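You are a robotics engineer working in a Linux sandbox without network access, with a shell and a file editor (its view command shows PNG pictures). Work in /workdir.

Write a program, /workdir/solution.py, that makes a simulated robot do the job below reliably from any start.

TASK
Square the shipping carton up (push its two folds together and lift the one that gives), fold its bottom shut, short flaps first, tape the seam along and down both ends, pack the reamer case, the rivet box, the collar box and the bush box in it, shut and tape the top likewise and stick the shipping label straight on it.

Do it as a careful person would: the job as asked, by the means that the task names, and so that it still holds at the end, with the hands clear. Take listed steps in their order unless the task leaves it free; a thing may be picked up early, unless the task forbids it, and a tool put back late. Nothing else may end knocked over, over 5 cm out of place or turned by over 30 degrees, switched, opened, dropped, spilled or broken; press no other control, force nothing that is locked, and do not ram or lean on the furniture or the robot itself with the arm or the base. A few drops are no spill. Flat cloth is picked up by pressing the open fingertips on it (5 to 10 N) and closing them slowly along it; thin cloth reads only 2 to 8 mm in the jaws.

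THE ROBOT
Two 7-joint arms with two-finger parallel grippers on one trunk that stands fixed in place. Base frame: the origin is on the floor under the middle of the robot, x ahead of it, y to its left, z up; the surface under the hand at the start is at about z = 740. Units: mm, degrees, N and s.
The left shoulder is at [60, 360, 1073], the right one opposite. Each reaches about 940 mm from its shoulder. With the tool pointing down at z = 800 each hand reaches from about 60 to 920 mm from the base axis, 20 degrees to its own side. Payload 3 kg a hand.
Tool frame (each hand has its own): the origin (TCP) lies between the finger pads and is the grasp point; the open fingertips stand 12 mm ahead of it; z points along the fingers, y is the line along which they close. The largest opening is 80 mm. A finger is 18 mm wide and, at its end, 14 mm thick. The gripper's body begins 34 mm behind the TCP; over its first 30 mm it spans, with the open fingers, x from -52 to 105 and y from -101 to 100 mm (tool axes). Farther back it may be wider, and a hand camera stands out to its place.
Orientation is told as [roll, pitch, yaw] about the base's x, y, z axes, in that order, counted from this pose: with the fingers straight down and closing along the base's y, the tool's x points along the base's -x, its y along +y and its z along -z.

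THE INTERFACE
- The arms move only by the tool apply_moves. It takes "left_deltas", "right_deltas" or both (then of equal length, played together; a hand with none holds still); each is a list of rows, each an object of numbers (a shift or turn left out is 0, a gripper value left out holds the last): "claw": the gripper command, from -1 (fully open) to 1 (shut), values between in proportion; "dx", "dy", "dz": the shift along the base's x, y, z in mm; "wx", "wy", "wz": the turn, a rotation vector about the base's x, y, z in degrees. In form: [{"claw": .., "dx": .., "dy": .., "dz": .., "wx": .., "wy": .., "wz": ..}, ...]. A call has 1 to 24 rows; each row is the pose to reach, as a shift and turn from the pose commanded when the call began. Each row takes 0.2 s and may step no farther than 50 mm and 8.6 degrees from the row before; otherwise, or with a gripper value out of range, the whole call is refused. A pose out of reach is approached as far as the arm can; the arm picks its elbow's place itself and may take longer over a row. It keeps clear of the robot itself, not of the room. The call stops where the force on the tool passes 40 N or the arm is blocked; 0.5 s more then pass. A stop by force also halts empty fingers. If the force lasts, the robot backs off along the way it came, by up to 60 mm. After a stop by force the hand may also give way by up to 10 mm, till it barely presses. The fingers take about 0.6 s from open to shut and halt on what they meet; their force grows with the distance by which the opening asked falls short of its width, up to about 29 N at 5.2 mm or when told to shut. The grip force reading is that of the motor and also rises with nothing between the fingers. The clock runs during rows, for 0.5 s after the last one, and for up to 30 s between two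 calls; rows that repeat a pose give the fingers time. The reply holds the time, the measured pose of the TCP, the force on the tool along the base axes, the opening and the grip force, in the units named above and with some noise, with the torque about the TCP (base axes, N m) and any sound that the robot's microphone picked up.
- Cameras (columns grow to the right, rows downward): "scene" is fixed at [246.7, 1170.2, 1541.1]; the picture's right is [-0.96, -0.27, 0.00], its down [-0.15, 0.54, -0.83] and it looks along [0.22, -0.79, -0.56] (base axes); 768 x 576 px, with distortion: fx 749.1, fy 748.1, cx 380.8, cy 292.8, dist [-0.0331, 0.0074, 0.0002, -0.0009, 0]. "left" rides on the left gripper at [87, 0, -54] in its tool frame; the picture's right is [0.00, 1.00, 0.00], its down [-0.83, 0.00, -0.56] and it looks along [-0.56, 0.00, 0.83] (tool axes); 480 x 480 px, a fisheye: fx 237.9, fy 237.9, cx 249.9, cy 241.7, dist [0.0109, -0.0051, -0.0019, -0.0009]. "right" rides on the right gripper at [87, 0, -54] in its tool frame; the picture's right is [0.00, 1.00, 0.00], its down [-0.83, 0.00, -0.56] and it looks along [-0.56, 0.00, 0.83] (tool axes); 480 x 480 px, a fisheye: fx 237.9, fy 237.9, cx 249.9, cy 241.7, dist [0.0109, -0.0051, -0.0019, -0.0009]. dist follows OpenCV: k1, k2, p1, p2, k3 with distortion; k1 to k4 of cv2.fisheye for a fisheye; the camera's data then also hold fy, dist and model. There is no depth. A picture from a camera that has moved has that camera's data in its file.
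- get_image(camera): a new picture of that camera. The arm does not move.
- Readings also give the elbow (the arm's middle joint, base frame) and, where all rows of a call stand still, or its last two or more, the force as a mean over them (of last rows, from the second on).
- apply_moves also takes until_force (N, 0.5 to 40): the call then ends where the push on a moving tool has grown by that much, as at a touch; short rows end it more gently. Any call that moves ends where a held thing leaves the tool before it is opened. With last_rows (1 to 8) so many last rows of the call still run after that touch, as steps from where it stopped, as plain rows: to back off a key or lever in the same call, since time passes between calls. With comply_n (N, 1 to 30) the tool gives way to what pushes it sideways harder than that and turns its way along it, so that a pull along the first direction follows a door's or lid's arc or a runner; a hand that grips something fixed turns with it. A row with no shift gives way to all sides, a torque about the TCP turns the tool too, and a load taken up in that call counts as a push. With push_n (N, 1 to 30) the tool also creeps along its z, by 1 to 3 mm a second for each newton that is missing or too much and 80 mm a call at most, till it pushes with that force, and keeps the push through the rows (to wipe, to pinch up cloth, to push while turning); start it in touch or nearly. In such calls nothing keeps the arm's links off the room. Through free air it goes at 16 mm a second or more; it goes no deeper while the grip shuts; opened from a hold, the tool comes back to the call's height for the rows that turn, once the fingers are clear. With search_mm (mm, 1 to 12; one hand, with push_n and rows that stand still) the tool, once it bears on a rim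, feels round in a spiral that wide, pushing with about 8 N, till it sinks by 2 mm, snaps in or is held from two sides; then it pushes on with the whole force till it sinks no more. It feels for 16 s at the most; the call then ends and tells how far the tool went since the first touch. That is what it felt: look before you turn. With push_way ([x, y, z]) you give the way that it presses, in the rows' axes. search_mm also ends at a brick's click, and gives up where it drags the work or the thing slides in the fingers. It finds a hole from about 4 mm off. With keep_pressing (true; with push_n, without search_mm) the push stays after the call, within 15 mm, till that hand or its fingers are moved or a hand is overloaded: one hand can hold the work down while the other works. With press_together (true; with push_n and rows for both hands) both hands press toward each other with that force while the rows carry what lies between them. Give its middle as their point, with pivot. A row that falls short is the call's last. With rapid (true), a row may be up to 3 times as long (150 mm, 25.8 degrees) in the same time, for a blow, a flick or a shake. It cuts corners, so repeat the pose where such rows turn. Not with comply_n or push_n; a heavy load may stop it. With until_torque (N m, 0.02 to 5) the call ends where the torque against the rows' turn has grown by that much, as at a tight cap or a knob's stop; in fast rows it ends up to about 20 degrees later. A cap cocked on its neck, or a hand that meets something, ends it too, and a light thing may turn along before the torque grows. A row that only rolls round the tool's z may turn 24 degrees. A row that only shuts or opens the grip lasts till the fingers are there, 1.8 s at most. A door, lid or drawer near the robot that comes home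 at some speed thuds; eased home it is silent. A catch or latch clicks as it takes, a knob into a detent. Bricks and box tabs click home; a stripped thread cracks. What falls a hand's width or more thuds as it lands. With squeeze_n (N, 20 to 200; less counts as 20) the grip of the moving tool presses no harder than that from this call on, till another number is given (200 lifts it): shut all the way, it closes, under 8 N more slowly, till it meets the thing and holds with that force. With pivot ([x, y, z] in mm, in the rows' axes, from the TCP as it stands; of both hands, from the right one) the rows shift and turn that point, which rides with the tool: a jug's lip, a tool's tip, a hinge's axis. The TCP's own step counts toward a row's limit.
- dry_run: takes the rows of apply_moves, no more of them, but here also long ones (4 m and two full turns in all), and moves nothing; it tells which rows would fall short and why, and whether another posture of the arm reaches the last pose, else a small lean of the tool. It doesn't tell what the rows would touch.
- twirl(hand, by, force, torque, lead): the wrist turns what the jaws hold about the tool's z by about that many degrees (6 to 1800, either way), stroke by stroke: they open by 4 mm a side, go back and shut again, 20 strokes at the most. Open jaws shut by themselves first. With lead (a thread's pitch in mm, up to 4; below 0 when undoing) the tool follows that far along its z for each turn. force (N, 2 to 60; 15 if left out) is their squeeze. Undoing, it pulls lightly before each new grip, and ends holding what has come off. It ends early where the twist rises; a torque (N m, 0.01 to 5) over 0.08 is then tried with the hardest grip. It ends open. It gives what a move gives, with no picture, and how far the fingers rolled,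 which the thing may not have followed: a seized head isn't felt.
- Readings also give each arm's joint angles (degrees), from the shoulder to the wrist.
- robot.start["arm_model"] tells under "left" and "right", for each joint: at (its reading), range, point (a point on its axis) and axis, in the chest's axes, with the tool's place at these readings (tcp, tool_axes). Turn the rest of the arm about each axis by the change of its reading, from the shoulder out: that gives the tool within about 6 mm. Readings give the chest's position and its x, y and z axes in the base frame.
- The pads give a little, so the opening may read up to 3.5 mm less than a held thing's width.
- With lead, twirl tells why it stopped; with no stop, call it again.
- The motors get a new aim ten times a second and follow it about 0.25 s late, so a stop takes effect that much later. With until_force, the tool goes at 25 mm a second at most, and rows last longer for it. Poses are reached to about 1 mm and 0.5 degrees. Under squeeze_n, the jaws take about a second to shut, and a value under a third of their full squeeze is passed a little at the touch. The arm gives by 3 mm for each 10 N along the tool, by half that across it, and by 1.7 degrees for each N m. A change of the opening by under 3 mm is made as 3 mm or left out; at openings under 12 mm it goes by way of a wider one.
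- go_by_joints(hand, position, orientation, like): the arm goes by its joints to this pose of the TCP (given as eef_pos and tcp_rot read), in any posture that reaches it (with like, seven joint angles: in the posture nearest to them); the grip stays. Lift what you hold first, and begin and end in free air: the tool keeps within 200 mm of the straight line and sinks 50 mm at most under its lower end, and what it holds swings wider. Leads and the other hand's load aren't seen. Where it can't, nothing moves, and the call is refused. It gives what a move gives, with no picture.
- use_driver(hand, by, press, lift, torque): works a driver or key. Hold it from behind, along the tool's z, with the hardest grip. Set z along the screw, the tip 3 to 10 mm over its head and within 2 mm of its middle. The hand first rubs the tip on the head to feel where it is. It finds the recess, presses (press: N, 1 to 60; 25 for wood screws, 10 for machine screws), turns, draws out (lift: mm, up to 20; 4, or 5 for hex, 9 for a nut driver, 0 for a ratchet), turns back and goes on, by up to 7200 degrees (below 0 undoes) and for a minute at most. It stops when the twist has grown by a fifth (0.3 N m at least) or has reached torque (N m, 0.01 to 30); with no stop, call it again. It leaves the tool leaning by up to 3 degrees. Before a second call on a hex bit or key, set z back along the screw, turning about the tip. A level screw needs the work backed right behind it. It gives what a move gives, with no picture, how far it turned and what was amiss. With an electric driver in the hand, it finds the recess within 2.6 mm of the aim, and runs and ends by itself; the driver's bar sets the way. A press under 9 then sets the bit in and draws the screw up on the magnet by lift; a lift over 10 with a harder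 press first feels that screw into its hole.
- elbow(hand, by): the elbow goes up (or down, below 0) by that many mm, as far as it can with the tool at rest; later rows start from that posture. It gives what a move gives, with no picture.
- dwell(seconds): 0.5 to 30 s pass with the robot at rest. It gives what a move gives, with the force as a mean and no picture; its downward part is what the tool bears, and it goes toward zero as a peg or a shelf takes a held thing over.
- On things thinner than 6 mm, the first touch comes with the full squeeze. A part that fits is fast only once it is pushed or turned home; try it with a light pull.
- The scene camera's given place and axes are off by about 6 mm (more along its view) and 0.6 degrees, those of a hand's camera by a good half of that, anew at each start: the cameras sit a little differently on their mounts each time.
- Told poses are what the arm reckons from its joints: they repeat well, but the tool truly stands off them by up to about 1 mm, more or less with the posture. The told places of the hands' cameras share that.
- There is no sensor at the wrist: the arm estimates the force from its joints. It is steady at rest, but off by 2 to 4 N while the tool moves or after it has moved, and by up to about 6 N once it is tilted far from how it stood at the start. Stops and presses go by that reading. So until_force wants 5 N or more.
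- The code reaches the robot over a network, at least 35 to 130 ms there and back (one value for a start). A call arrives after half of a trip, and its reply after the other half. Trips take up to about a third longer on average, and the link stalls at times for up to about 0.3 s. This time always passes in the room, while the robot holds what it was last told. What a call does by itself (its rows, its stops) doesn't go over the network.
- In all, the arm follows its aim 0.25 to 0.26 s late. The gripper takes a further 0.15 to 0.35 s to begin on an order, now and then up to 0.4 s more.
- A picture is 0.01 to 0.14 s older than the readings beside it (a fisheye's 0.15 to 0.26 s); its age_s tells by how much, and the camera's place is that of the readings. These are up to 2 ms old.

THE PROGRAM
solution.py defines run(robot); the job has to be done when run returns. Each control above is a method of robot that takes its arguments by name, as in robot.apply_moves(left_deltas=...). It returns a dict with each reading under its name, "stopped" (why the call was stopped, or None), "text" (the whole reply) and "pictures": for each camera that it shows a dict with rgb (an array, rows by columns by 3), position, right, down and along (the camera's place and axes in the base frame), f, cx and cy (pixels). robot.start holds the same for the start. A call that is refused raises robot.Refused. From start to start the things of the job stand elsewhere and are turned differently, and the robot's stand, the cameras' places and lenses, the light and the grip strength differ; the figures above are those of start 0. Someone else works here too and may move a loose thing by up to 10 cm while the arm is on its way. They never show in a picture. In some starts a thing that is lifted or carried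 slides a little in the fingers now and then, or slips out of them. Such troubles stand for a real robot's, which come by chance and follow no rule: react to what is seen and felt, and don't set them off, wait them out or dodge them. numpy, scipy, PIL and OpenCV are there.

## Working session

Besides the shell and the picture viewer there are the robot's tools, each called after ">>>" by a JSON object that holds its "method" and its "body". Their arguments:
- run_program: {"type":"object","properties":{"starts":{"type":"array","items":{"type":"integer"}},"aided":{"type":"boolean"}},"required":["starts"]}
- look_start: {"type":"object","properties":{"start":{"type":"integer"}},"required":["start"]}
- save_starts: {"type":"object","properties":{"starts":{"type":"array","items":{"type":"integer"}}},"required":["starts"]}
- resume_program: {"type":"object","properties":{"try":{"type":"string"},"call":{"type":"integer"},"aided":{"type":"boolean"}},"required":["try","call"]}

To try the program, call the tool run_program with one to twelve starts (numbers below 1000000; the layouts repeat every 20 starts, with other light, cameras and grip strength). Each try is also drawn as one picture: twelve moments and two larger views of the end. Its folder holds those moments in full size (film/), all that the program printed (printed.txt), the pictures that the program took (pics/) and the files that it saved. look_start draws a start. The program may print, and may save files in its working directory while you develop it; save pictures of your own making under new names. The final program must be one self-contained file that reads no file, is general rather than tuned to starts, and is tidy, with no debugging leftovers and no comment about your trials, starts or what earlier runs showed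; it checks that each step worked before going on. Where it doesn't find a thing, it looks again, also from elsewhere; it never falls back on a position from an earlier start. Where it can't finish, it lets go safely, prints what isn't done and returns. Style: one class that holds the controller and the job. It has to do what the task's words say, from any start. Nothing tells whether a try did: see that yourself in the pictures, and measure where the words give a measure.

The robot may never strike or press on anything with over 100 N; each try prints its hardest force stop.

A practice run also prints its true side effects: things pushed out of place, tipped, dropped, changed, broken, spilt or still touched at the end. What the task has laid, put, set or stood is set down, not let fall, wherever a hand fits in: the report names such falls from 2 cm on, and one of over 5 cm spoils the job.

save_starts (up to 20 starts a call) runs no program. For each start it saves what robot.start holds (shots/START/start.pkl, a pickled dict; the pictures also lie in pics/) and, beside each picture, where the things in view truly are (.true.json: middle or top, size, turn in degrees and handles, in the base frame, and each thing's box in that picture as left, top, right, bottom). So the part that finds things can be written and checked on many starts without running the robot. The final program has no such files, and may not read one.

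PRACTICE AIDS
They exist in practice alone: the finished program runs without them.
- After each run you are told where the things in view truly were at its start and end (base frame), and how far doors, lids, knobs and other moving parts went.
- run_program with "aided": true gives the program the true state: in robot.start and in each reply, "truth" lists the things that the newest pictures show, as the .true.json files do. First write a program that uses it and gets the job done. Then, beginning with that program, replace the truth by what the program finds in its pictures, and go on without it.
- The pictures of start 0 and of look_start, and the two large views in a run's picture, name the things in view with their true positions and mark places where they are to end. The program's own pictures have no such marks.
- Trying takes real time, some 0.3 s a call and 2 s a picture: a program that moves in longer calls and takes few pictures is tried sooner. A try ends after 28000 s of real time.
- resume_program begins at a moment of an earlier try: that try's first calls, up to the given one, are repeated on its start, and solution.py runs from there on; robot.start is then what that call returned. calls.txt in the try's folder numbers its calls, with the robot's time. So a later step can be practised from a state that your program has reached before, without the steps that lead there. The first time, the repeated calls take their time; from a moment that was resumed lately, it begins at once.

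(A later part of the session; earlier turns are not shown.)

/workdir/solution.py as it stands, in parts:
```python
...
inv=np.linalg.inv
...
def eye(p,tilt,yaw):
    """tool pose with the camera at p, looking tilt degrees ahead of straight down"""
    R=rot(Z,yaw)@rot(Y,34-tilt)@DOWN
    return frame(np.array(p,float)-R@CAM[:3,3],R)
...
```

View /tmp/m.png

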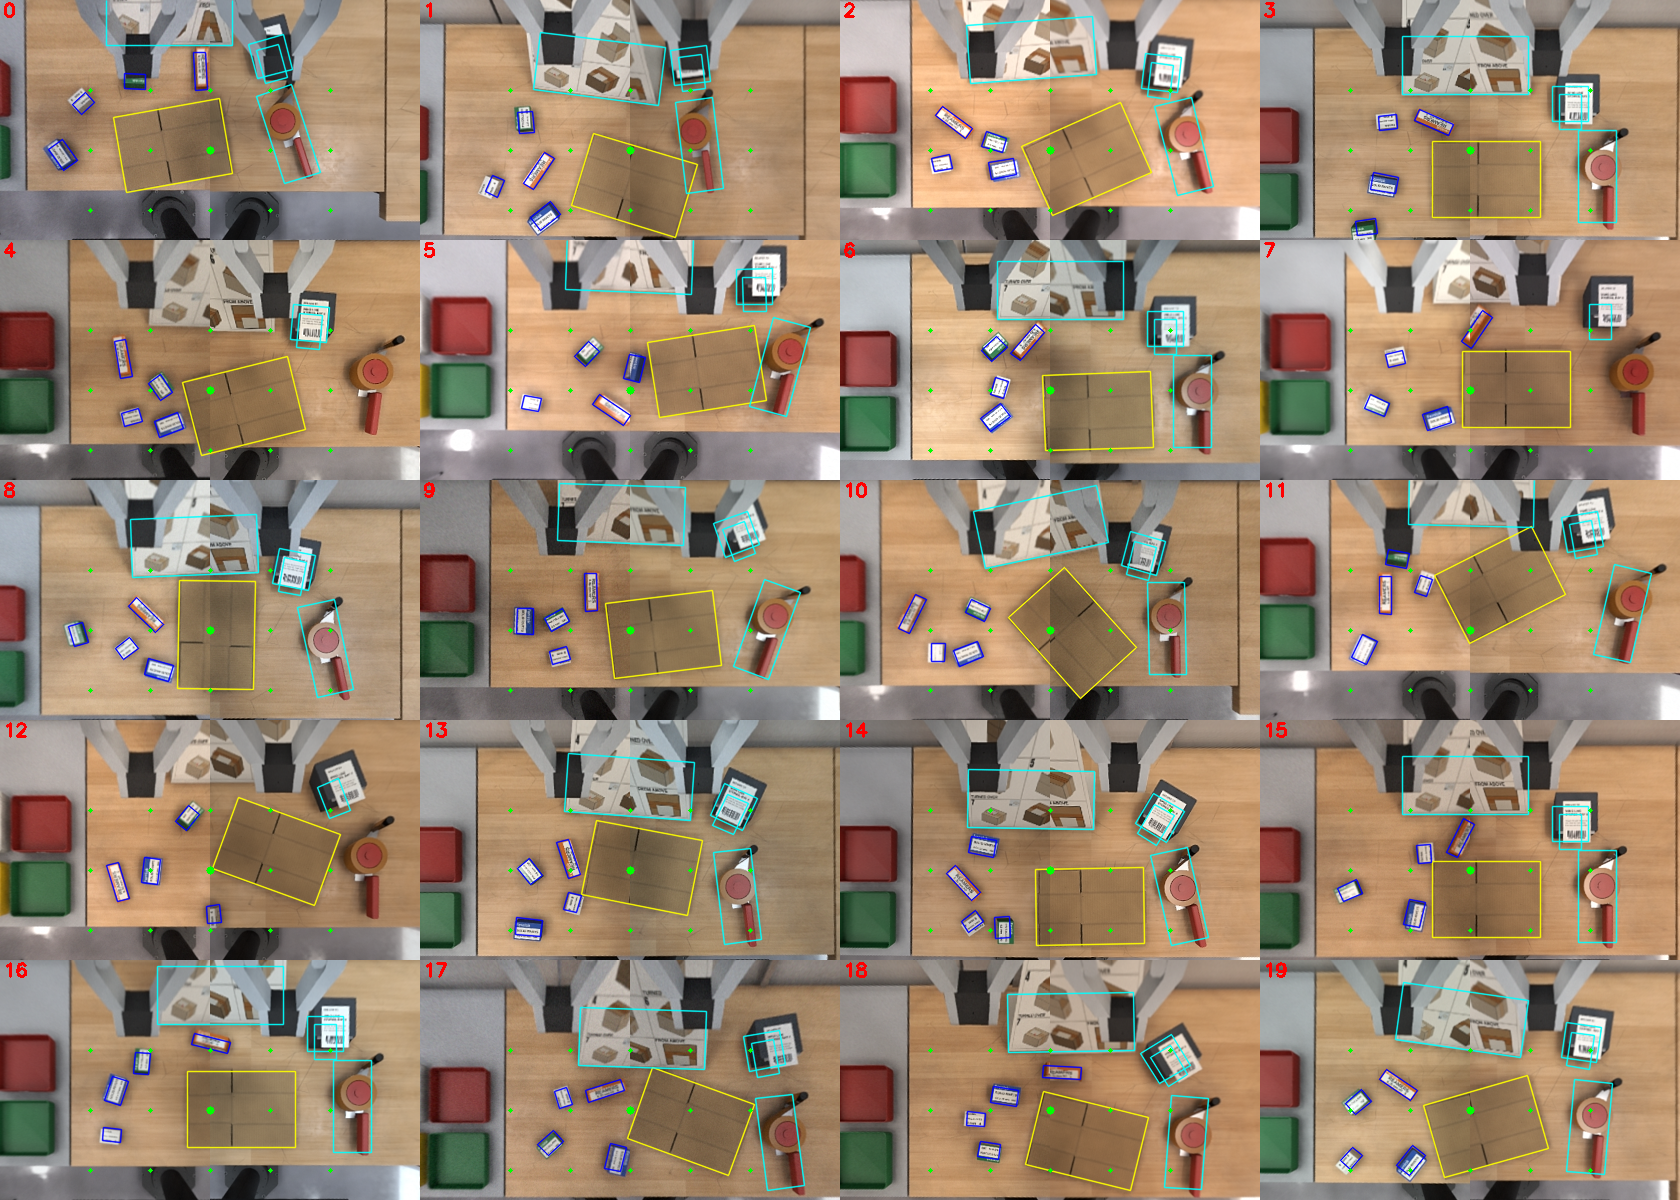

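```bash
mkdir -p /workdir/src; cd /workdir/src; cat > p1_head.py <<'E'
"""Make up a shipping carton, pack four boxes in it, tape it shut and label it.

Poses are 4 x 4 matrices in the base frame (mm, degrees). The frame of the standing carton
lies in the middle of its walls, with x along the seam, away from the robot, and z up.
"""
import math

import cv2
import numpy as np
from scipy.optimize import least_squares
from scipy.spatial.transform import Rotation

X, Y, Z = np.eye(3)
TABLE = 740.0
DOWN = np.diag([-1.0, 1.0, -1.0])
HANDS = ("left", "right")
SIDE = {"left": 1, "right": -1}


def sin(degrees):
    return math.sin(math.radians(degrees))


def cos(degrees):
    return math.cos(math.radians(degrees))


def wrap(angle, period=360.0, middle=0.0):
    return (angle - middle + period / 2) % period - period / 2 + middle


def rot(axis, degrees):
    return Rotation.from_rotvec(np.asarray(axis, float) * degrees, degrees=True).as_matrix()


def frame(origin=(0, 0, 0), axes=np.eye(3)):
    pose = np.eye(4)
    pose[:3, :3], pose[:3, 3] = axes, origin
    return pose


def level(x, y, z, yaw=0.0):
    return frame((x, y, z), rot(Z, yaw))


def shift(x, y, z):
    return frame((x, y, z))


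def turn(axis, degrees):
    return frame(axes=rot(axis, degrees))


def place(pose, points):
    return np.asarray(points, float) @ pose[:3, :3].T + pose[:3, 3]


def yaw_of(pose):
    return math.degrees(math.atan2(pose[1, 0], pose[0, 0]))


def tool(point, along, x):
    """Tool pose with the TCP at point, the fingers along a direction and the camera toward x."""
    z, x = np.asarray(along, float), np.asarray(x, float)
    return frame(point, np.stack([x, np.cross(z, x), z], 1))


def leaning(outward, lean, tip):
    """Tool that leans outward, camera on that side, with its fingertips' inner edge at tip."""
    outward = np.asarray(outward, float)
    x, z = outward * cos(lean) - Z * sin(lean), -outward * sin(lean) - Z * cos(lean)
    return tool(np.asarray(tip, float) - 12 * z - 9 * x, z, x)


def gap(start, end):
    """Shift and rotation vector from one pose to another."""
    turning = Rotation.from_matrix(end[:3, :3] @ start[:3, :3].T).as_rotvec(degrees=True)
    return end[:3, 3] - start[:3, 3], turning


def apart(start, end):
    return tuple(np.linalg.norm(part) for part in gap(start, end))


def blend(start, end, share):
    step, turning = gap(start, end)
    return frame(start[:3, 3] + share * step, rot(turning, share) @ start[:3, :3])


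def raised(poses, height):
    return [shift(0, 0, height) @ pose for pose in poses]


def rectangle(pose, x0, x1, y0, y1):
    return place(pose, [(x0, y0, 0), (x1, y0, 0), (x1, y1, 0), (x0, y1, 0)])


BOXES = {
    "rivet box": (85, 55, 36),
    "collar box": (70, 50, 36),
    "bush box": (60, 45, 34),
    "reamer case": (125, 40, 24),
}
ON_FLAPS = TABLE + 126  # height of the carton's frame while it stands on its open flaps
ON_BOTTOM = TABLE + 54  # and while it stands on its closed bottom
GUN_GRIP = tool((53, 0, 0), -Z, -X)  # in the gun's frame: mid-handle, x toward the roll
ROLLER = np.array([236.0, -34.0, 0.0])


class Trouble(Exception):
    """A step did not work."""


E
cat > p2_motion.py <<'E'
class Packer:
    def __init__(self, robot):
        self.robot = robot
        self.now = robot.start
        self.aim = {hand: self.pose(hand) for hand in HANDS}
        self.sounds = ""
        self.mount = {hand: np.eye(4) for hand in HANDS}
        self.boxes = {}
        self.gun = self.label = self.carton = self.spot = None
        self.near_edge = self.left_edge = self.leaflet = None
        self.gun_in_hand = False

    # ---------------------------------------------------------------- moving

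    def call(self, name, **arguments):
        reply = getattr(self.robot, name)(**arguments)
        if "left_eef_pos" in reply:
            self.now = reply
        self.sounds += f" {reply.get('heard') or ''}"
        return reply

    def pose(self, hand):
        turned = Rotation.from_euler("xyz", self.now[hand + "_tcp_rot"], degrees=True)
        return frame(self.now[hand + "_eef_pos"], turned.as_matrix() @ DOWN)

    def force(self, hand):
        return np.array(self.now[hand + "_ft_force"])

    def opening(self, hand):
        return self.now[hand + "_opening"]

    def move(self, left=None, right=None, opening=None, mm=40, deg=8, hold=0, **options):
        """Lead the hands through poses, in step. True if an until_force touch ended the move."""
        paths = {hand: [path] if isinstance(path, np.ndarray) else list(path)
                 for hand, path in zip(HANDS, (left, right)) if path is not None}
        rows, last = [], {hand: self.aim[hand] for hand in paths}
        for index in range(max(map(len, paths.values()))):
            goal = {hand: path[min(index, len(path) - 1)] for hand, path in paths.items()}
            sizes = [apart(last[hand], goal[hand]) for hand in paths]
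            count = max(1, math.ceil(max(max(far / mm, angle / deg) for far, angle in sizes) - 1e-6))
            rows += [{hand: blend(last[hand], goal[hand], (k + 1) / count) for hand in paths}
                     for k in range(count)]
            last = goal
        rows += [last] * hold
        for first in range(0, len(rows), 24):
            if self.play(rows[first:first + 24], opening, options):
                return True
        return False

    def play(self, rows, opening, options):
        deltas = {}
        for hand in rows[0]:
            claw = {} if opening is None else {"claw": 1 - opening / 40}
            steps = [np.concatenate(gap(self.aim[hand], row[hand])).tolist() for row in rows]
            deltas[hand + "_deltas"] = [dict(zip(("dx", "dy", "dz", "wx", "wy", "wz"), step), **claw)
                                        for step in steps]
        reply = self.call("apply_moves", **deltas, **options)
        short = False
        for hand, goal in rows[-1].items():
            far, angle = apart(goal, self.pose(hand))
            give = 6 + 0.6 * np.linalg.norm(self.force(hand))
            short |= "out of reach" in reply["text"] and (far > give or angle > give)
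        for hand, goal in rows[-1].items():
            self.aim[hand] = self.pose(hand) if short or reply["stopped"] else goal
        if reply["stopped"] and "until_force" in options:
            return True
        if short or reply["stopped"]:
            raise Trouble(reply["stopped"] or "a pose is out of reach")
        return False

    def both(self, pairs, **options):
        left, right = zip(*pairs)
        return self.move(left, right, **options)

    def one(self, hand, path, **options):
        return self.move(**{hand: path}, **options)

    def grip(self, hand, opening, hold=2):
        self.one(hand, self.aim[hand], opening=opening, hold=hold)
        return self.opening(hand)

    @staticmethod
    def heading(hand, pose):
        """Yaw of a tool, counted within the travel of that hand's last joint."""
        camera = pose[:2, 0] - pose[:2, 2] * pose[2, 0] / min(pose[2, 2], -0.3)
        return wrap(math.degrees(math.atan2(-camera[1], -camera[0])), 360, -55 * SIDE[hand])

    @staticmethod
    def stretch(hand, pose):
        """Distance from the shoulder to the wrist for a tool pose."""
        return np.linalg.norm(place(pose, (0, 0, -207)) - (60, 360 * SIDE[hand], 1073))

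    def route(self, hand, goal, height):
        """Up to a height, across to above the goal, turning the way that the wrist can, and down."""
        start = self.aim[hand]
        above = [shift(0, 0, max(0, height - pose[2, 3])) @ pose for pose in (start, goal)]
        first, second = self.heading(hand, start), self.heading(hand, goal)
        middle = blend(*above, 0.5)
        if abs(first - second) > 140:
            middle[:3, :3] = rot(Z, (first + second) / 2) @ DOWN
        while self.stretch(hand, middle) < 300:
            middle[0, 3] += 10
        return [above[0], middle, above[1], goal]

    def travel(self, left=None, right=None, height=1010, **options):
        goals = {hand: goal for hand, goal in zip(HANDS, (left, right)) if goal is not None}
        self.move(**{hand: self.route(hand, goal, height) for hand, goal in goals.items()},
                  **{"mm": 48, "deg": 8.4, **options})

    def aside(self, hand, yaw=0):
        """Waiting pose of a hand beside the working spot; yaw counts toward camera outward."""
        middle = 0 if self.spot is None else self.spot[1]
        return frame((480, middle + 340 * SIDE[hand], 1060), rot(Z, -yaw * SIDE[hand]) @ DOWN)

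    def stand_by(self, hands=HANDS, yaw=0, **options):
        """Take hands to their waiting poses, with the elbows up."""
        self.travel(**{hand: self.aside(hand, yaw) for hand in hands}, **options)
        for hand in hands:
            joints = self.now[hand + "_joint angles"]
            if max(abs(joints[2]), abs(joints[4])) > 35:
                self.call("go_by_joints", hand=hand, position=self.aim[hand][:3, 3].tolist(),
                          orientation=[0, 0, -yaw * SIDE[hand]], like=[0, 0, 0, 130, 0, 50, -yaw])

E
cat > p4_job.py <<'E'
    # ---------------------------------------------------------------- making room

    @staticmethod
    def clearance(points, outlines):
        """Least distance of points from convex outlines; below zero inside one."""
        least = np.inf
        for outline in outlines:
            corners = outline[:, :2]
            edges = np.roll(corners, -1, 0) - corners
            offsets = points[:, None, :2] - corners
            along = np.clip((offsets * edges).sum(2) / (edges ** 2).sum(1), 0, 1)
            distance = np.linalg.norm(offsets - along[..., None] * edges, axis=2).min(1)
            inside = (edges[:, 0] * offsets[..., 1] > edges[:, 1] * offsets[..., 0]).all(1)
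            least = min(least, np.where(inside, -distance, distance).min())
        return least

    @staticmethod
    def rim(outline, count=6):
        """Points spread along the edges of an outline."""
        edges = np.roll(outline, -1, 0) - outline
        return np.concatenate([outline + edges * k / count for k in range(count)])

    def footprint(self, name, pose=None):
        length, width, _ = BOXES[name]
        pose = self.boxes[name] if pose is None else pose
        return rectangle(pose, -length / 2, length / 2, -width / 2, width / 2)

    def fixtures(self):
        """Outlines of what must stay where it is: gun, label feeder and leaflet."""
        return [rectangle(self.gun, -62, 80, -14, 14), rectangle(self.gun, 77, 187, -30, 80),
                rectangle(self.gun, 187, 248, -46, 30), rectangle(self.label, -35, 86, -61, 61),
                rectangle(self.leaflet, 0, 200, -215, 215)]

    def choose_spot(self):
        """Where the carton is worked on: clear of the fixtures, its near end within the gun's reach."""
        for x in range(560, 400, -5):
            y = math.sqrt(248 ** 2 - (x - 365) ** 2) - 153
            while self.clearance(self.rim(rectangle(level(x, y, 0), -135, 135, -300, 110), 12),
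                                 self.fixtures()[:4]) < 15:
                y += 5
            if self.clearance(self.rim(rectangle(level(x, y, 0), -135, 135, -260, 110)),
                              self.fixtures()[4:]) > 25:
                break
        self.spot = np.array([max(x, self.near_edge + 130), y])

    def slide_path(self, flat):
        """Poses of the flat carton on its way to the working spot, kept off the fixtures."""
        start, goal = flat @ shift(75, 0, 0), level(*self.spot, TABLE, -90) @ shift(75, 0, 0)

        def path(bulge):
            return [frame(math.sin(math.pi * share) ** 0.5 * bulge) @ blend(start, goal, share)
                    @ shift(-75, 0, 0) for share in np.linspace(0, 1, 13)]

        def merit(bulge):
            rims = [self.rim(rectangle(pose, -105, 255, -126, 126), 10) for pose in path(bulge)[1:]]
            return min(self.clearance(np.concatenate(rims), self.fixtures()), 20) - 0.05 * np.abs(bulge).sum()

        return path(max((np.array([x, y, 0]) for x in range(-90, 1, 30) for y in (0, 30, 60)), key=merit))

    def make_room(self):
        """Set the boxes aside that lie where the carton will be slid, squared and turned."""
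        for _ in range(8):
            swept = [rectangle(pose, -105, 255, -126, 126) for pose in self.slide_path(self.carton)]
            here = level(*self.spot, TABLE)
            swept += [rectangle(here, -160, 160, -270, 100), rectangle(here, -100, 100, 0, 140),
                      rectangle(here, -45, 45, 0, 155)]
            blocking = [name for name, pose in self.boxes.items()
                        if self.clearance(self.rim(self.footprint(name)), swept) < 8
                        or not self.reaches("left", pose)]
            if not blocking:
                return
            name = max(blocking, key=lambda name: min(self.best_grasp(name, True)[0], 15)
                       + 0.02 * self.boxes[name][1, 3])
            hand, held = self.pick(name, 18, True)
            self.set_down(hand, name, held, self.free_place(hand, name, swept))
            self.stand_by([hand] if hand == "right" else [])
        raise Trouble("the boxes could not be moved out of the way")

    def reaches(self, hand, box):
        return all(262 < self.stretch(hand, frame(box[:3, 3] + height * Z, DOWN)) < 790 for height in (0, 100))

    def free_place(self, hand, name, swept):
        others = [self.footprint(other) for other in self.boxes if other != name]
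        best, most = None, -np.inf
        for x in np.arange(self.near_edge + 50, 760, 15):
            for y in np.arange(self.spot[1] + 130, self.left_edge - 30, 15):
                for yaw in (0, 90):
                    pose = level(x, y, TABLE + BOXES[name][2], yaw)
                    if not (self.reaches("left", pose) and self.reaches(hand, pose)):
                        continue
                    rim = self.rim(self.footprint(name, pose), 4)
                    room = min(self.clearance(rim, others) - 30, self.clearance(rim, self.fixtures()) - 50,
                               rim[:, 0].min() - self.near_edge - 20, self.left_edge - rim[:, 1].max() - 20)
                    merit = min(room, 8) - 0.01 * (abs(y - self.left_edge) + abs(x - self.spot[0] - 50) / 4)
                    if merit > most and self.clearance(rim, swept) > 15:
                        best, most = pose, merit
        if best is None:
            raise Trouble(f"there is no free place for the {name}")
        return best

    # ---------------------------------------------------------------- handling the boxes

    def best_grasp(self, name, any_way):
        """Room round the fingers, the grasp in the box's frame and its width, for the freest grasp."""
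        length, width, _ = BOXES[name]
        others = [self.footprint(other) for other in self.boxes if other != name] + self.fixtures()
        options = [(shift(x, 0, 0), width, abs(x) / 4) for x in (0, -8, 8, -16, 16)]
        if any_way and length <= 70:
            options.append((turn(Z, 90), length, 5))
        rated = []
        for grasp, span, cost in options:
            fingers = self.rim(rectangle(self.boxes[name] @ grasp, -10, 10, -span / 2 - 22, span / 2 + 22), 3)
            rated.append((min(self.clearance(fingers, others), 10) - cost, grasp, span))
        return max(rated, key=lambda option: option[0])

    def over_box(self, hand, box, depth):
        """Grasp on a box's top, depth deep, with the hand turned the way that suits it and the room."""
        def merit(pose):
            camera = self.rim(rectangle(pose @ turn(X, 180), 0, 105, -15, 15), 2)
            return (abs(self.heading(hand, pose) + 40 * SIDE[hand])
                    + 200 * (self.clearance(camera, self.fixtures()[4:]) < -40))

        return min((box @ tool((0, 0, 12 - depth), -Z, way * X) for way in (-1, 1)), key=merit)

    def pick(self, name, depth, any_way=False):
        """Grasp a box and lift it. Returns the hand and the tool's pose in the frame of the box's top."""
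        for _ in range(4):
            hand = "left" if self.reaches("left", self.boxes[name]) else "right"
            if hand == "right":
                self.travel(left=frame((430, 640, 1120), DOWN))
            for _ in range(4):
                _, grasp, span = self.best_grasp(name, any_way)
                pose = self.over_box(hand, self.boxes[name] @ grasp, depth)
                self.travel(**{hand: shift(0, 0, 90) @ pose}, height=self.safe_height(hand, pose),
                            opening=min(80, span + 16), hold=1)
                before = self.boxes[name]
                self.find_box(name, hand)
                if apart(before, self.boxes[name])[0] < 15:
                    break
            _, grasp, span = self.best_grasp(name, any_way)
            pose = self.over_box(hand, self.boxes[name] @ grasp, depth)
            self.one(hand, shift(0, 0, depth + 8) @ pose, opening=min(80, span + 16), mm=25)
            if not self.one(hand, pose, mm=5, hold=1, until_force=10):
                if abs(self.grip(hand, 0, 3) - span) < 5:
                    self.one(hand, shift(0, 0, 45) @ pose, mm=15, until_force=30)
                    if self.opening(hand) > span - 5:
                        return hand, np.linalg.inv(self.boxes[name]) @ pose
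            self.grip(hand, 80)
            self.one(hand, shift(0, 0, 110) @ pose, hold=1)
            self.find_box(name, hand)
        raise Trouble(f"the {name} could not be picked up")

    def safe_height(self, hand, goal):
        """Low over the boxes for a short way beside the carton, else above everything."""
        start = self.aim[hand]
        flat = self.carton[2, 3] < TABLE + 10
        beside = min(start[1, 3], goal[1, 3]) > self.spot[1] + 280
        return 830 if (flat or beside) and max(start[0, 3], goal[0, 3]) < self.leaflet[0, 3] - 40 else 960

    def set_down(self, hand, name, held, box):
        pose = min((box @ turn(Z, half) @ held for half in (0, 180)),
                   key=lambda pose: abs(self.heading(hand, pose) + 40 * SIDE[hand]))
        width = self.opening(hand)
        self.travel(**{hand: shift(0, 0, 12) @ pose}, height=self.safe_height(hand, pose))
        self.one(hand, shift(0, 0, -1) @ pose, mm=4, hold=1, until_force=8)
        self.grip(hand, min(80, width + 14))
        self.one(hand, shift(0, 0, 90) @ pose, hold=1)
        self.boxes[name] = box
        self.find_box(name, hand)

    # ---------------------------------------------------------------- squaring and turning

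    def slide_flat(self):
        """Press two fingertips on the flat carton and slide it to the working spot."""
        for _ in range(5):
            path = self.slide_path(self.carton)
            far, angle = apart(path[0], path[-1])
            if far < 12 and angle < 4:
                return
            press = tool((75, 0, 17), -Z, -X if yaw_of(self.carton) > -45 else X)
            self.travel(right=self.carton @ shift(0, 0, 20) @ press, height=900, opening=80)
            self.one("right", self.carton @ shift(0, 0, -3) @ press, mm=2, until_force=8)
            press[2, 3] = self.pose("right")[2, 3] - TABLE - 1
            self.one("right", [pose @ press for pose in path], mm=15, deg=5, hold=1)
            self.one("right", shift(0, 0, 60) @ self.aim["right"])
            self.find_flat()
        raise Trouble("the flat carton could not be slid to the working spot")

    @staticmethod
    def on_folds(flat, angle, lift, pinch, lean_left=0.0, lean_right=0.0):
        """Both hands on the folds of a carton opened by angle, its front wall lifted by lift."""
        corner = np.array([105, 0, 3 * max(cos(lift), cos(angle - lift))])
        first = corner + 210 * np.array([-cos(lift), 0, sin(lift)])
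        second = corner + 150 * np.array([cos(angle - lift), 0, sin(angle - lift)])
        inward = pinch * (second - first) / np.linalg.norm(second - first)
        card_left = 3 * max(sin(lift + lean_left), sin(angle - lift - lean_left))
        card_right = 3 * max(sin(angle - lift + lean_right), sin(lift - lean_right))
        left = frame(first + inward, rot(Y, -lean_left)) @ tool((-9 - card_left, 0, 11), -Z, -X)
        right = frame(second - inward, rot(Y, lean_right)) @ tool(
            (9 + card_right, 0, 11 - 5 * min(1, angle / 30) * (angle > lift)), -Z, X)
        left[2, 3] = max(left[2, 3], 1.5 + 12 * cos(lean_left) + 9 * sin(lean_left))
        return flat @ left, flat @ right

    def square(self, overbend=134):
        """Push the folds together, lift the one that gives, and bend past square so that it stays."""
        flat = self.carton

        def beside(off, height):
            return (flat @ tool((-105 - off, 0, height), -Z, -X), flat @ tool((255 + off, 0, height), -Z, X))

        def opened(angle, lift=None):
            if lift is None:
                lift = np.interp(angle, (22, 40, 60, 90, 110, 130, 150), (22, 28, 30, 39, 48, 62, 74))
            return self.on_folds(flat, angle, lift, 1.5, min(42, max(0, angle - lift - 47)), max(0, lift - 47))

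        self.stand_by(yaw=90, opening=60)
        self.both([beside(22, 150), beside(22, 30)])
        self.both([beside(22, 14)], mm=8)
        self.both([beside(9, 14)], mm=4)
        self.both([self.on_folds(flat, 0, 0, 11)], mm=2, hold=2)
        self.both([self.on_folds(flat, a, a, pinch) for a, pinch in ((3, 11), (7, 11), (14, 6), (22, 3))], mm=3)
        self.both([self.on_folds(flat, a, lift, 3) for a, lift in ((30, 26), (40, 28), (50, 29))], mm=8)
        self.both([opened(angle) for angle in np.linspace(60, overbend, 10)], mm=12, hold=1)
        self.call("dwell", seconds=20)
        self.both([opened(angle) for angle in np.linspace(overbend, 104, 6)]
                  + [opened(*pair) for pair in np.linspace((104, 45), (88, 4), 5)], mm=15, hold=1)
        outward = flat[:3, 0]
        self.move(right=frame(55 * outward - 5 * Z) @ self.aim["right"], mm=8)
        self.move(left=frame(-25 * outward) @ self.aim["left"], mm=6, hold=1)
        self.carton = flat @ shift(12, 0, 78)

    def tip_over(self, start, half_width, across, grasp, goal):
        """Pinch two walls and turn the carton a quarter turn about the line between the hands.

        start has x from the left hand to the right one and z up; its -y side comes up.
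        across holds the carton's reach from that line toward +y and toward -z.
        """
        up = np.array([0, -sin(45), cos(45)])

        def hands(pose, off):
            pair = []
            for outward in (-X, X):
                z, x = -(outward + up) * sin(45), (outward - up) * sin(45)
                pair.append(pose @ tool(outward * (half_width + off) + (0, *grasp) - 12 * z + 9 * x, z, x))
            return pair

        path = []
        for angle in range(0, 91, 6):
            height = TABLE + across[0] * sin(angle) + across[1] * cos(angle) + 10
            where = start[:2, 3] + (goal - start[:2, 3]) * angle / 90
            yaw = -90 + wrap(yaw_of(start) + 90) * (1 - angle / 90)
            path.append(level(*where, height, yaw) @ turn(X, -angle))
        self.both([raised(hands(start, 45), 60), hands(start, 30)], opening=60)
        self.both([hands(start, 10)], mm=10)
        self.both([hands(start, -4)], mm=2.5, hold=2)
        self.both([hands(pose, -4) for pose in path], mm=15, hold=1)
        landed = shift(0, 0, -9.5) @ path[-1]
        self.both([hands(landed, -4)], mm=4, hold=1)
        self.both([hands(landed, 30)], mm=8)
        self.both([raised(hands(landed, 60), 50)])

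    def stand_up(self):
        """Stand the tube on its top flaps, then turn it by a flap until the seam points at the robot."""
        self.tip_over(self.carton, 108, (126, 78), (0, 25), self.spot)
        self.carton = level(*self.spot, ON_FLAPS, -90)
        self.stand_by(yaw=90, opening=40)
        self.find_carton("open")
        grasp, goal = tool((0, 76.5, 113), -Z, X), level(*self.spot, ON_FLAPS, -180)
        self.move(right=[self.carton @ shift(0, 0, 60) @ grasp, self.carton @ grasp])
        self.grip("right", 0, 4)
        self.move(right=[blend(self.carton, goal, share) @ shift(0, 0, 1) @ grasp
                         for share in np.linspace(0, 1, 13)], mm=20, hold=1)
        self.grip("right", 30)
        self.move(right=goal @ shift(0, 0, 60) @ grasp)
        self.carton = level(*self.spot, ON_FLAPS)

    def turn_over(self):
        """Two quarter turns about the long walls' middles, taped end toward the leaflet and down."""
        self.stand_by(yaw=90, opening=60)
        self.find_carton("closed")
        self.tip_over(self.carton @ turn(Z, -90), 78, (108, 126), (0, 15), self.spot + (20, 0))
        lying = level(self.spot[0] + 20, self.spot[1], TABLE + 108, -90)
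        self.tip_over(lying, 78, (54, 108), (-25, 0), self.spot)
        self.carton = level(*self.spot, ON_BOTTOM)

    # ---------------------------------------------------------------- folding

    def on_long_flap(self, outward, angle, reach, lean, off=0.0, inside=False):
        """Fingers on a long flap that is folded in by angle, reach from its hinge, off short of it."""
        hinge = 75 * outward + 51 * Z
        along, face = Z * cos(angle) - outward * sin(angle), outward * cos(angle) + Z * sin(angle)
        x, z = outward * cos(lean) - Z * sin(lean), -outward * sin(lean) - Z * cos(lean)
        if inside and angle + lean > 0:
            tip = hinge + 75 * along - off * x + (75 - reach) * z
        elif inside:
            tip = hinge + reach * along - off * face
        elif angle + lean < 90:
            tip = hinge + reach * along + (3 + off) * face + 18 * x
        else:
            tip = hinge + (reach - 18) * along + (3 + off) * face
        return self.carton @ leaning(outward, lean, tip)

    def spread(self):
        """Bend both long flaps out, which makes room for the hands."""
        def hands(angle, off=0.0):
            return [self.on_long_flap(outward, angle, 55, 35, off, True) for outward in (Y, -Y)]

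        self.both([raised(hands(0, -60), 70), raised(hands(0, 8), 35), hands(0, 8)], opening=60)
        self.both([hands(angle) for angle in np.linspace(0, -90, 10)], hold=14)
        self.both([hands(angle) for angle in (-70, -50, -30)]
                  + [raised(hands(-30, -20), 50), raised(hands(-30, -80), 80)])

    def fold_short_flaps(self):
        """Each hand takes one flap, so that their pushes cancel."""
        def hands(angle, off=0.0, height=0.0):
            reach = np.interp(angle, (0, 30, 55, 80), (60, 56, 40, 33))
            pair = []
            for end, outward in ((-X, Y), (X, -Y)):
                along, face = Z * cos(angle) - end * sin(angle), end * cos(angle) + Z * sin(angle)
                tip = (159 if angle <= 90 else 145) * end + (47 + height) * Z + reach * along + (3 + off) * face
                pair.append(self.carton @ leaning(outward, 30, tip))
            return pair

        self.both([hands(0, 20, 75), hands(0, 12)], opening=80)
        self.both([hands(angle) for angle in (0, 8, 16, 24, 32, 42, 52, 62, 72, 81, 90, 100, 110)], mm=8, hold=10)
        self.both([hands(90), hands(70), hands(50), hands(50, 0, 70)])

    def fold_long_flaps(self):
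        """The right hand keeps the short flaps down until the left long flap covers them."""
        def holder(height, y=-40):
            return self.carton @ leaning(-Y, 10, (0, y, height))

        def on(outward, angle, off=0.0):
            return self.on_long_flap(outward, angle, 62, 55, off)

        def approach(outward):
            return [shift(0, 0, 50) @ on(outward, -55, 45), on(outward, -55, 45), on(outward, -55, 8)]

        self.move(left=[shift(0, 130, 0) @ self.aim["left"], approach(Y)[0]])
        self.move(left=approach(Y)[1:], right=[holder(150), holder(105)])
        self.move(right=holder(42), mm=10, hold=1)
        self.move(left=[on(Y, angle) for angle in np.linspace(-50, 70, 13)], hold=1)
        self.move(right=[holder(95), holder(130, -130)] + approach(-Y))
        self.move(left=[on(Y, angle) for angle in (78, 86, 95)], hold=1)
        self.move(right=[on(-Y, angle) for angle in np.linspace(-50, 95, 15)], hold=1)
        self.call("dwell", seconds=4)
        self.both([(on(Y, angle), on(-Y, angle)) for angle in (80, 65, 50, 35)] + [(on(Y, 35, 60), on(-Y, 35, 60))])

    def fold(self):
        self.fold_short_flaps()
        self.fold_long_flaps()
        self.stand_by(yaw=50)

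    # ---------------------------------------------------------------- taping

    def gun_pose(self, origin, x, z, lean, roller, y=0.0):
        """Tool pose that puts the roller at x, y, z of a frame, the handle leaning toward the robot."""
        along = np.array([sin(lean), 0, -cos(lean)])
        axes = np.stack([along, np.cross(-Y, along), -Y], 1)
        return origin @ frame(np.array([x, y, z]) - axes @ roller, axes) @ GUN_GRIP

    def take_gun(self):
        for _ in range(4):
            self.travel(right=self.gun @ shift(35, 0, 190) @ GUN_GRIP, opening=56, hold=1)
            self.find_gun()
            grasp = self.gun @ GUN_GRIP
            self.move(right=shift(0, 0, 45) @ grasp)
            if not self.move(right=grasp, mm=5, hold=1, until_force=10) and abs(self.grip("right", 0, 4) - 22) < 3:
                self.gun_in_hand = True
                self.move(right=raised([grasp], 30) + raised([grasp], 230), mm=25)
                return
            self.grip("right", 56)
        raise Trouble("the tape gun could not be picked up")

    def return_gun(self):
        grasp = self.gun @ GUN_GRIP
        self.move(right=raised([grasp], 230) + raised([grasp], 15))
        self.move(right=shift(0, 0, -1) @ grasp, mm=4, hold=1, until_force=12)
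        self.grip("right", 56)
        self.gun_in_hand = False
        self.move(right=shift(0, 0, 200) @ grasp)

    def feel_roller(self):
        """Touch the table with the roller, which tells how far it stands out from the hand."""
        table = level(*self.spot, TABLE)

        def above(height):
            return self.gun_pose(table, 0, 11 + height, 10, ROLLER, -190)

        self.move(right=[above(110), above(12)], hold=2)
        free = self.force("right")[2]
        if not self.move(right=above(-15), mm=1, until_force=6):
            raise Trouble("the tape gun has slipped")
        self.call("dwell", seconds=0.5)
        longer = self.pose("right")[2, 3] - above(0)[2, 3] + 0.05 * (self.force("right")[2] - free)
        self.move(right=above(200))
        return ROLLER + longer * X

    def run_tape(self, roller):
        """Up the far wall, along the seam, down the near wall, and tilt the gun to cut."""
        carton = self.carton

        def gun(x, z, lean, y=0.0):
            return self.gun_pose(carton, x, z, lean, roller, y)

        def on_both_flaps(height):
            return carton @ leaning((-sin(40), cos(40), 0), 30, (-50, 0, height))

        def on_left_flap(height, y=55):
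            return carton @ leaning(Y, 50, (0, y, height))

        self.move(left=[on_both_flaps(170), on_both_flaps(110)], opening=60)
        self.move(left=on_both_flaps(62), mm=10)
        self.move(left=on_both_flaps(45), mm=3, hold=1)
        self.move(right=[gun(140, 80, 6, -170), gun(140, 60, 6), gun(132, 6, 6)], hold=1)
        self.sounds = ""
        self.move(right=gun(103, 6, 6), mm=4, hold=2)
        self.move(right=gun(103, 46, 6), mm=4)
        self.move(right=[gun(106, 54, 6), gun(108, 60, 6), gun(106, 62.5, 8)], mm=3)
        self.move(right=gun(50, 62.5, 10), mm=7)
        self.move(left=[on_both_flaps(90), on_left_flap(110, 70), on_left_flap(70)])
        self.move(left=on_left_flap(45), opening=80, mm=5, hold=1)
        self.move(right=[gun(0, 62, 25), gun(-60, 61, 38), gun(-104, 61.5, 42)], mm=10)
        self.move(right=[gun(-112, 66, 48), gun(-118, 64, 58), gun(-122, 58, 70), gun(-122, 44, 80)], mm=5, deg=6)
        self.move(right=gun(-113, 44, 80), mm=2, hold=2)
        self.move(right=gun(-113, 0, 80), mm=4, hold=1)
        unbroken = "snap" not in self.sounds
        self.move(right=[gun(-119, 0, 70), gun(-118, 0, 55)], deg=6)
        self.sounds = ""
        for lean in (46, 39, 32):
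            if "snap" not in self.sounds:
                self.move(right=gun(-117, 0, lean), deg=4, hold=1)
        cut = "snap" in self.sounds
        self.move(right=[gun(-150, 0, 40), gun(-150, 90, 25)], mm=20)
        self.move(left=[on_left_flap(90), on_left_flap(170, 160)], right=[gun(-120, 100, 15), gun(-40, 100, 5, -230)])
        return unbroken and cut

    def tape(self):
        self.take_gun()
        roller = self.feel_roller()
        self.find_carton("folded")
        self.run_tape(roller)
        self.return_gun()

E
cat > aid.py <<'E'

import time
np.set_printoptions(precision=1,suppress=True,linewidth=200)
class Dev(Packer):
    TRUTH=True
    def __init__(s,robot):
        s.f=open('log.txt','a'); s.n=0; s.T={}; s.note(robot.start); super().__init__(robot)
    def log(s,*a): print(*a,file=s.f,flush=True)
    def note(s,o):
        for t in o.get('truth') or []: s.T[t['name'].replace('shipping carton ','')]=t
    def call(s,name,**kw):
        import sys
        o=super().call(name,**kw); s.n+=1; s.note(o)
        f=sys._getframe(1)
        while f.f_code.co_name in('call','play','move','one','both','grip','travel','look','pic'): f=f.f_back
        if 'left_eef_pos' in o and name!='get_image':
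            hs=[h for h in HANDS if h+'_deltas' in kw or kw.get('hand')==h] or HANDS
            s.log(f"#{s.n} t={o['time_s']} {f.f_code.co_name}",*[f"{h[0].upper()} {np.round(o[h+'_eef_pos']).astype(int)} {np.round(o[h+'_tcp_rot']).astype(int)} F{np.round(o[h+'_ft_force']).astype(int)} M{o[h+'_torque']} o{o[h+'_opening']:.0f} Q{np.round(o[h+'_joint angles']).astype(int)}" for h in hs],o['stopped'] or '',
              *[f'{k}: {v}' for k,v in o.items() if not any(k.startswith(p) for p in('left_','right_','chest','time_s','stopped','text','truth','pictures','right joints','left joints'))])
        return o
    def pic(s,c='scene'):
        o=s.call('get_image',camera=c); out=[]
        for t in o.get('truth') or []:
            n=t['name']
            if n=='shipping carton': out.insert(0,f"carton {t['centre']} yaw {t['yaw']} tilt {t['tilt']}")
            elif 'now' in t: out.append(''.join(w[0] for w in n.split()[2:]).replace('bbf','Bb').replace('btf','Bt').replace('bw','Bw')+f"={t['now']:.1f}")
        s.log(f'#{s.n} PIC',c,' '.join(sorted(out))); return o
    def tf(s,n,dz=0,dyaw=0,key='centre'):
        t=s.T[n]; p=t[key] if key=='centre' else t[key][0]
        return level(p[0],p[1],p[2]+dz,t['yaw']+dyaw)
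    def nominal(s):
        s.gun=level(417,-492,769); s.label=level(727,-385,815); s.leaflet=level(784,-35,TABLE); s.near_edge=310; s.left_edge=460
        s.boxes={'reamer case':level(722,-3,764,-104),'rivet box':level(564,312,776,-18),'collar box':level(654,226,776,-5),'bush box':level(416,327,774,-97)}
        s.choose_spot(); s.log('spot',s.spot)
    def find_box(s,name,hand): s.pic(hand); s.boxes[name]=s.tf(name,BOXES[name][2]/2); s.log('   ',name,s.T[name]['centre'],s.T[name]['yaw'],s.T[name]['tilt'])
    def find_gun(s): s.pic('right'); s.gun=s.tf('red tape gun',key='handles')
    def find_flat(s): s.pic('scene'); s.carton=s.tf('shipping carton',-2)
    def find_carton(s,kind):
        s.pic('scene'); c=s.tf('shipping carton'); w=s.T['left wall']['now'] if 'left wall' in s.T else 90
        p=np.array(s.T['shipping carton']['centre'],float); q=np.array(s.T['back wall']['centre'],float)
        if abs(np.linalg.norm(p-q)-153)>6: s.log('   stale back wall'); q=p-153*c[:3,1]*np.sign(c[:3,1]@(p-s.carton[:3,3]))
        m=(p+q)/2; s.carton=level(m[0],m[1],s.carton[2,3],wrap(yaw_of(c),180,yaw_of(s.carton))); s.log('    K',s.carton[:3,3],yaw_of(s.carton),'shear',w)
def dev(job):
    def run(robot):
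        s=Dev(robot)
        try: job(s)
        except Trouble as e:
            s.log('TROUBLE',e,s.now['text'][:0]); s.pic('scene'); s.pic('left'); s.pic('right')
    return run
E
cat > t.py <<'E'
@dev
def run(s):
    s.nominal(); s.find_flat(); s.stand_by(); s.make_room(); s.stand_by(); s.slide_flat(); s.square(); s.pic()
    s.stand_up(); s.pic(); s.find_carton('open'); s.spread(); s.find_carton('spread'); s.fold(); s.pic(); s.tape(); s.pic()
    s.travel(left=frame([s.spot[0]-190,s.spot[1],1000],DOWN)); s.pic('left')
    s.turn_over(); s.pic()
E
cat > mk <<'E'
#!/bin/bash
cd /workdir/src; cat p[1-4]*.py aid.py ${1:-t.py} > ../solution.py; python3 -m py_compile ../solution.py
E
chmod +x mk; ./mk; cat > /workdir/lg <<'E'
#!/bin/bash
d=$(ls -d /workdir/runs/${1}* | tail -1); sed 's/M\[[^]]*\]//g; s/Q\[[^]]*\]//g; s/  */ /g; s/\[ /[/g' $d/log.txt | cut -c1-${2:-230}
E
```

```text
(no output)
```

>>> {"method": "run_program", "body": {"starts": [16], "aided": true}}

```text
start 16: the program crashed; ended at 40 s after 27 calls; force stops 0; side effects: none; picture: runs/037_start16/film.png
truly, at the start (base frame, mm): shipping carton middle [502.0, -30.0, 742.0], turned -90.0 degrees; reamer case middle [722.0, -3.0, 752.0], turned -104.0 degrees; shipping carton inside top [457.0, -30.0, 818.0], turned -90.0 degrees; rivet box middle [564.0, 312.0, 758.0], turned -18.0 degrees; collar box middle [654.0, 226.0, 758.0], turned -5.0 degrees; bush box middle [416.0, 327.0, 757.0], turned -97.0 degrees; shipping label middle [727.0, -385.0, 815.0], turned -90.0 degrees; shipping carton back top flap middle [591.0, -180.0, 751.0], turned to 0.0 degrees (shut 90.0, open 0.0); label feeder middle [753.0, -385.0, 777.0], turned -90.0 degrees; shipping carton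 back wall middle [502.0, -180.0, 751.0], turned to 178.0 degrees (shut 90.0, open 0.0); red tray middle [647.0, 600.0, 757.0], turned -90.0 degrees; red tape gun middle [511.0, -475.0, 769.0], turned 0.0 degrees; green tray middle [442.0, 603.0, 757.0], turned -90.0 degrees; shipping carton back bottom flap middle [413.0, -180.0, 751.0], turned to 0.0 degrees (shut 90.0, open 0.0); shipping carton front top flap middle [591.0, -30.0, 742.0], turned to 0.0 degrees (shut 90.0, open 0.0); leaflet middle [881.0, -35.0, 873.0], turned -90.0 degrees
truly, at the end (base frame, mm): reamer case middle [630.0, 401.0, 752.0], turned 0.0 degrees; shipping carton inside top [457.0, -30.0, 818.0], turned -90.0 degrees; rivet box middle [564.0, 312.0, 758.0], turned -18.0 degrees; collar box middle [654.0, 226.0, 758.0], turned -5.0 degrees; bush box middle [416.0, 327.0, 757.0], turned -97.0 degrees; shipping label middle [727.0, -385.0, 815.0], turned -90.0 degrees; red tray middle [647.0, 600.0, 757.0], turned -90.0 degrees; green tray middle [442.0, 603.0, 757.0], turned -90.0 degrees; red tape gun middle [511.0, -475.0, 769.0], turned 0.0 degrees; shipping carton back wall middle [502.0, -180.0, 751.0], turned to 178.0 degrees (shut 90.0, open 0.0); shipping carton back bottom flap middle [413.0, -180.0, 751.0], turned to 0.0 degrees (shut 90.0, open 0.0); shipping carton back top flap middle [591.0, -180.0, 751.0], turned to 0.0 degrees (shut 90.0, open 0.0); label feeder middle [753.0, -385.0, 777.0], turned -90.0 degrees; shipping carton left top flap middle [587.0, 0.0, 748.0], turned to 0.0 degrees (shut 90.0, open 0.0); white tray middle [655.0, 813.0, 757.0], turned -90.0 degrees; shipping carton left wall middle [502.0, 0.0, 748.0], turned to 2.0 degrees (shut 90.0,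 open 0.0)
truly, parts that move: shipping carton back top flap turns from 90 (shut) to 0 (open) degrees: 0 at the start, 0 to 0 on the way, 0 at the end; shipping carton back wall turns from 90 (shut) to 0 (open) degrees: 178 at the start, 178 to 178 on the way, 178 at the end; shipping carton back bottom flap turns from 90 (shut) to 0 (open) degrees: 0 at the start, 0 to 0 on the way, 0 at the end; shipping carton front top flap turns from 90 (shut) to 0 (open) degrees: 0 at the start, 0 to 0 on the way, 0 at the end; shipping carton front bottom flap turns from 90 (shut) to 0 (open) degrees: 0 at the start, 0 to 0 on the way, 0 at the end; shipping carton left top flap turns from 90 (shut) to 0 (open) degrees: 0 at the start, 0 to 0 on the way, 0 at the end; shipping carton left wall turns from 90 (shut) to 0 (open) degrees: 2 at the start, 2 to 2 on the way, 2 at the end; shipping carton left bottom flap turns from 90 (shut) to 0 (open) degrees: 0 at the start, 0 to 0 on the way, 0 at the end
Traceback (most recent call last):
  File "solution.py", line 726, in run
    try: job(s)
         ~~~^^^
  File "solution.py", line 732, in run
    s.nominal(); s.find_flat(); s.stand_by(); s.make_room(); s.stand_by(); s.slide_flat(); s.square(); s.pic()
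                                              ~~~~~~~~~~~^^
  File "solution.py", line 312, in make_room
    self.stand_by([hand] if hand == "right" else [])
    ~~~~~~~~~~~~~^^^^^^^^^^^^^^^^^^^^^^^^^^^^^^^^^^^
  File "solution.py", line 230, in stand_by
    self.travel(**{hand: self.aside(hand, yaw) for hand in hands}, **options)
    ~~~~~~~~~~~^^^^^^^^^^^^^^^^^^^^^^^^^^^^^^^^^^^^^^^^^^^^^^^^^^^^^^^^^^^^^^
  File "solution.py", line 220, in travel
    self.move(**{hand: self.route(hand, goal, height) for hand, goal in goals.items()},
    ~~~~~~~~~^^^^^^^^^^^^^^^^^^^^^^^^^^^^^^^^^^^^^^^^^^^^^^^^^^^^^^^^^^^^^^^^^^^^^^^^^^
  File "solution.py", line 150, in move
    for index in range(max(map(len, paths.values()))):
                       ~~~^^^^^^^^^^^^^^^^^^^^^^^^^^
ValueError: max() iterable argument is empty
```

```bash
cd /workdir; ./lg 037 200
```

```text
spot [560. 0.2]
#1 PIC scene Bb=0.0 Bt=0.0 Bw=178.0 carton [502.0, -30.0, 742.0] yaw -90.0 tilt 0 ftf=0.0
#2 t=2.1 stand_by L [480 340 1060] [0 0 0] F[1 0 0] o80 R [480 -340 1060] [0 0 0] F[0 0 0] o80 
#3 t=6.5 pick L [722 -3 848] [0 0 -104] F[0 0 0] o56 
#4 PIC left Bt=0.0 Bw=178.0 carton [502.0, -30.0, 742.0] yaw -90.0 tilt 0 ftf=0.0 lbf=0.0 ltf=0.0 lw=2.0 rtf=-0.0
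 reamer case [722.0, -3.0, 752.0] -104.0 0
#5 t=7.8 pick L [722 -3 784] [0 0 -104] F[1 -1 0] o56 
#6 t=9.8 pick L [723 -3 765] [1 0 -104] F[1 -1 1] o56 stopped in row 7 (left hand): the force on the tool changed by as much as was asked; the commanded pose now lies on the row's line, as far along a
#7 t=11.4 pick L [723 -4 766] [1 0 -104] F[0 0 0] o80 
#8 t=12.8 pick L [722 -3 868] [0 0 -104] F[1 0 -1] o80 
#9 PIC left Bt=0.0 Bw=178.0 carton [502.0, -30.0, 742.0] yaw -90.0 tilt 0 fbf=0.0 ftf=0.0 lbf=0.0 ltf=0.0 lw=2.0
 reamer case [722.0, -3.0, 752.0] -104.0 0
#10 t=14.9 pick L [722 -3 848] [0 0 -104] F[2 0 0] o56 
#11 PIC left Bt=0.0 Bw=178.0 carton [502.0, -30.0, 742.0] yaw -90.0 tilt 0 ftf=0.0 lbf=0.0 ltf=0.0 lw=2.0 rtf=-0.0
 reamer case [722.0, -3.0, 752.0] -104.0 0
#12 t=16.2 pick L [722 -3 785] [0 0 -104] F[2 1 -1] o56 
#13 t=18.5 pick L [722 -4 760] [1 0 -104] F[1 0 1] o56 stopped in row 7 (left hand): the force on the tool changed by as much as was asked; the commanded pose now lies on the row's line, as far along 
#14 t=19.9 pick L [722 -4 760] [1 0 -104] F[1 0 1] o80 
#15 t=21.3 pick L [722 -3 868] [0 0 -104] F[0 -1 0] o80 
#16 PIC left Bt=0.0 Bw=178.0 carton [502.0, -30.0, 742.0] yaw -90.0 tilt 0 fbf=0.0 ftf=0.0 lbf=0.0 ltf=0.0 lw=2.0
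 reamer case [722.0, -3.0, 752.0] -104.0 0
#17 t=23.4 pick L [722 -3 848] [0 0 -104] F[1 0 -1] o56 
#18 PIC left Bt=0.0 Bw=178.0 carton [502.0, -30.0, 742.0] yaw -90.0 tilt 0 ftf=0.0 lbf=0.0 ltf=0.0 lw=2.0 rtf=-0.0
 reamer case [722.0, -3.0, 752.0] -104.0 0
#19 t=24.8 pick L [722 -3 784] [0 0 -104] F[1 0 1] o56 
#20 t=26.8 pick L [723 -3 760] [1 0 -104] F[0 0 4] o56 
#21 t=28.6 pick L [722 -3 758] [0 0 -104] F[-1 -1 3] o40 
#22 t=30.9 pick L [722 -3 803] [0 0 -104] F[1 0 -2] o40 
#23 t=35.3 set_down L [630 401 770] [0 0 0] F[0 -1 -2] o40 
#24 t=37.0 set_down L [630 401 758] [0 0 0] F[2 -1 0] o40 stopped in row 5 (left hand): the force on the tool changed by as much as was asked; the commanded pose now lies on the row's line, as far alo
#25 t=38.4 set_down L [630 401 758] [0 0 0] F[2 -1 0] o54 
#26 t=39.8 set_down L [630 400 848] [0 0 0] F[2 -1 -1] o54 
#27 PIC left Bb=0.0 Bt=0.0 Bw=178.0 ltf=0.0 lw=2.0
 reamer case [630.0, 401.0, 752.0] 0.0 0
```

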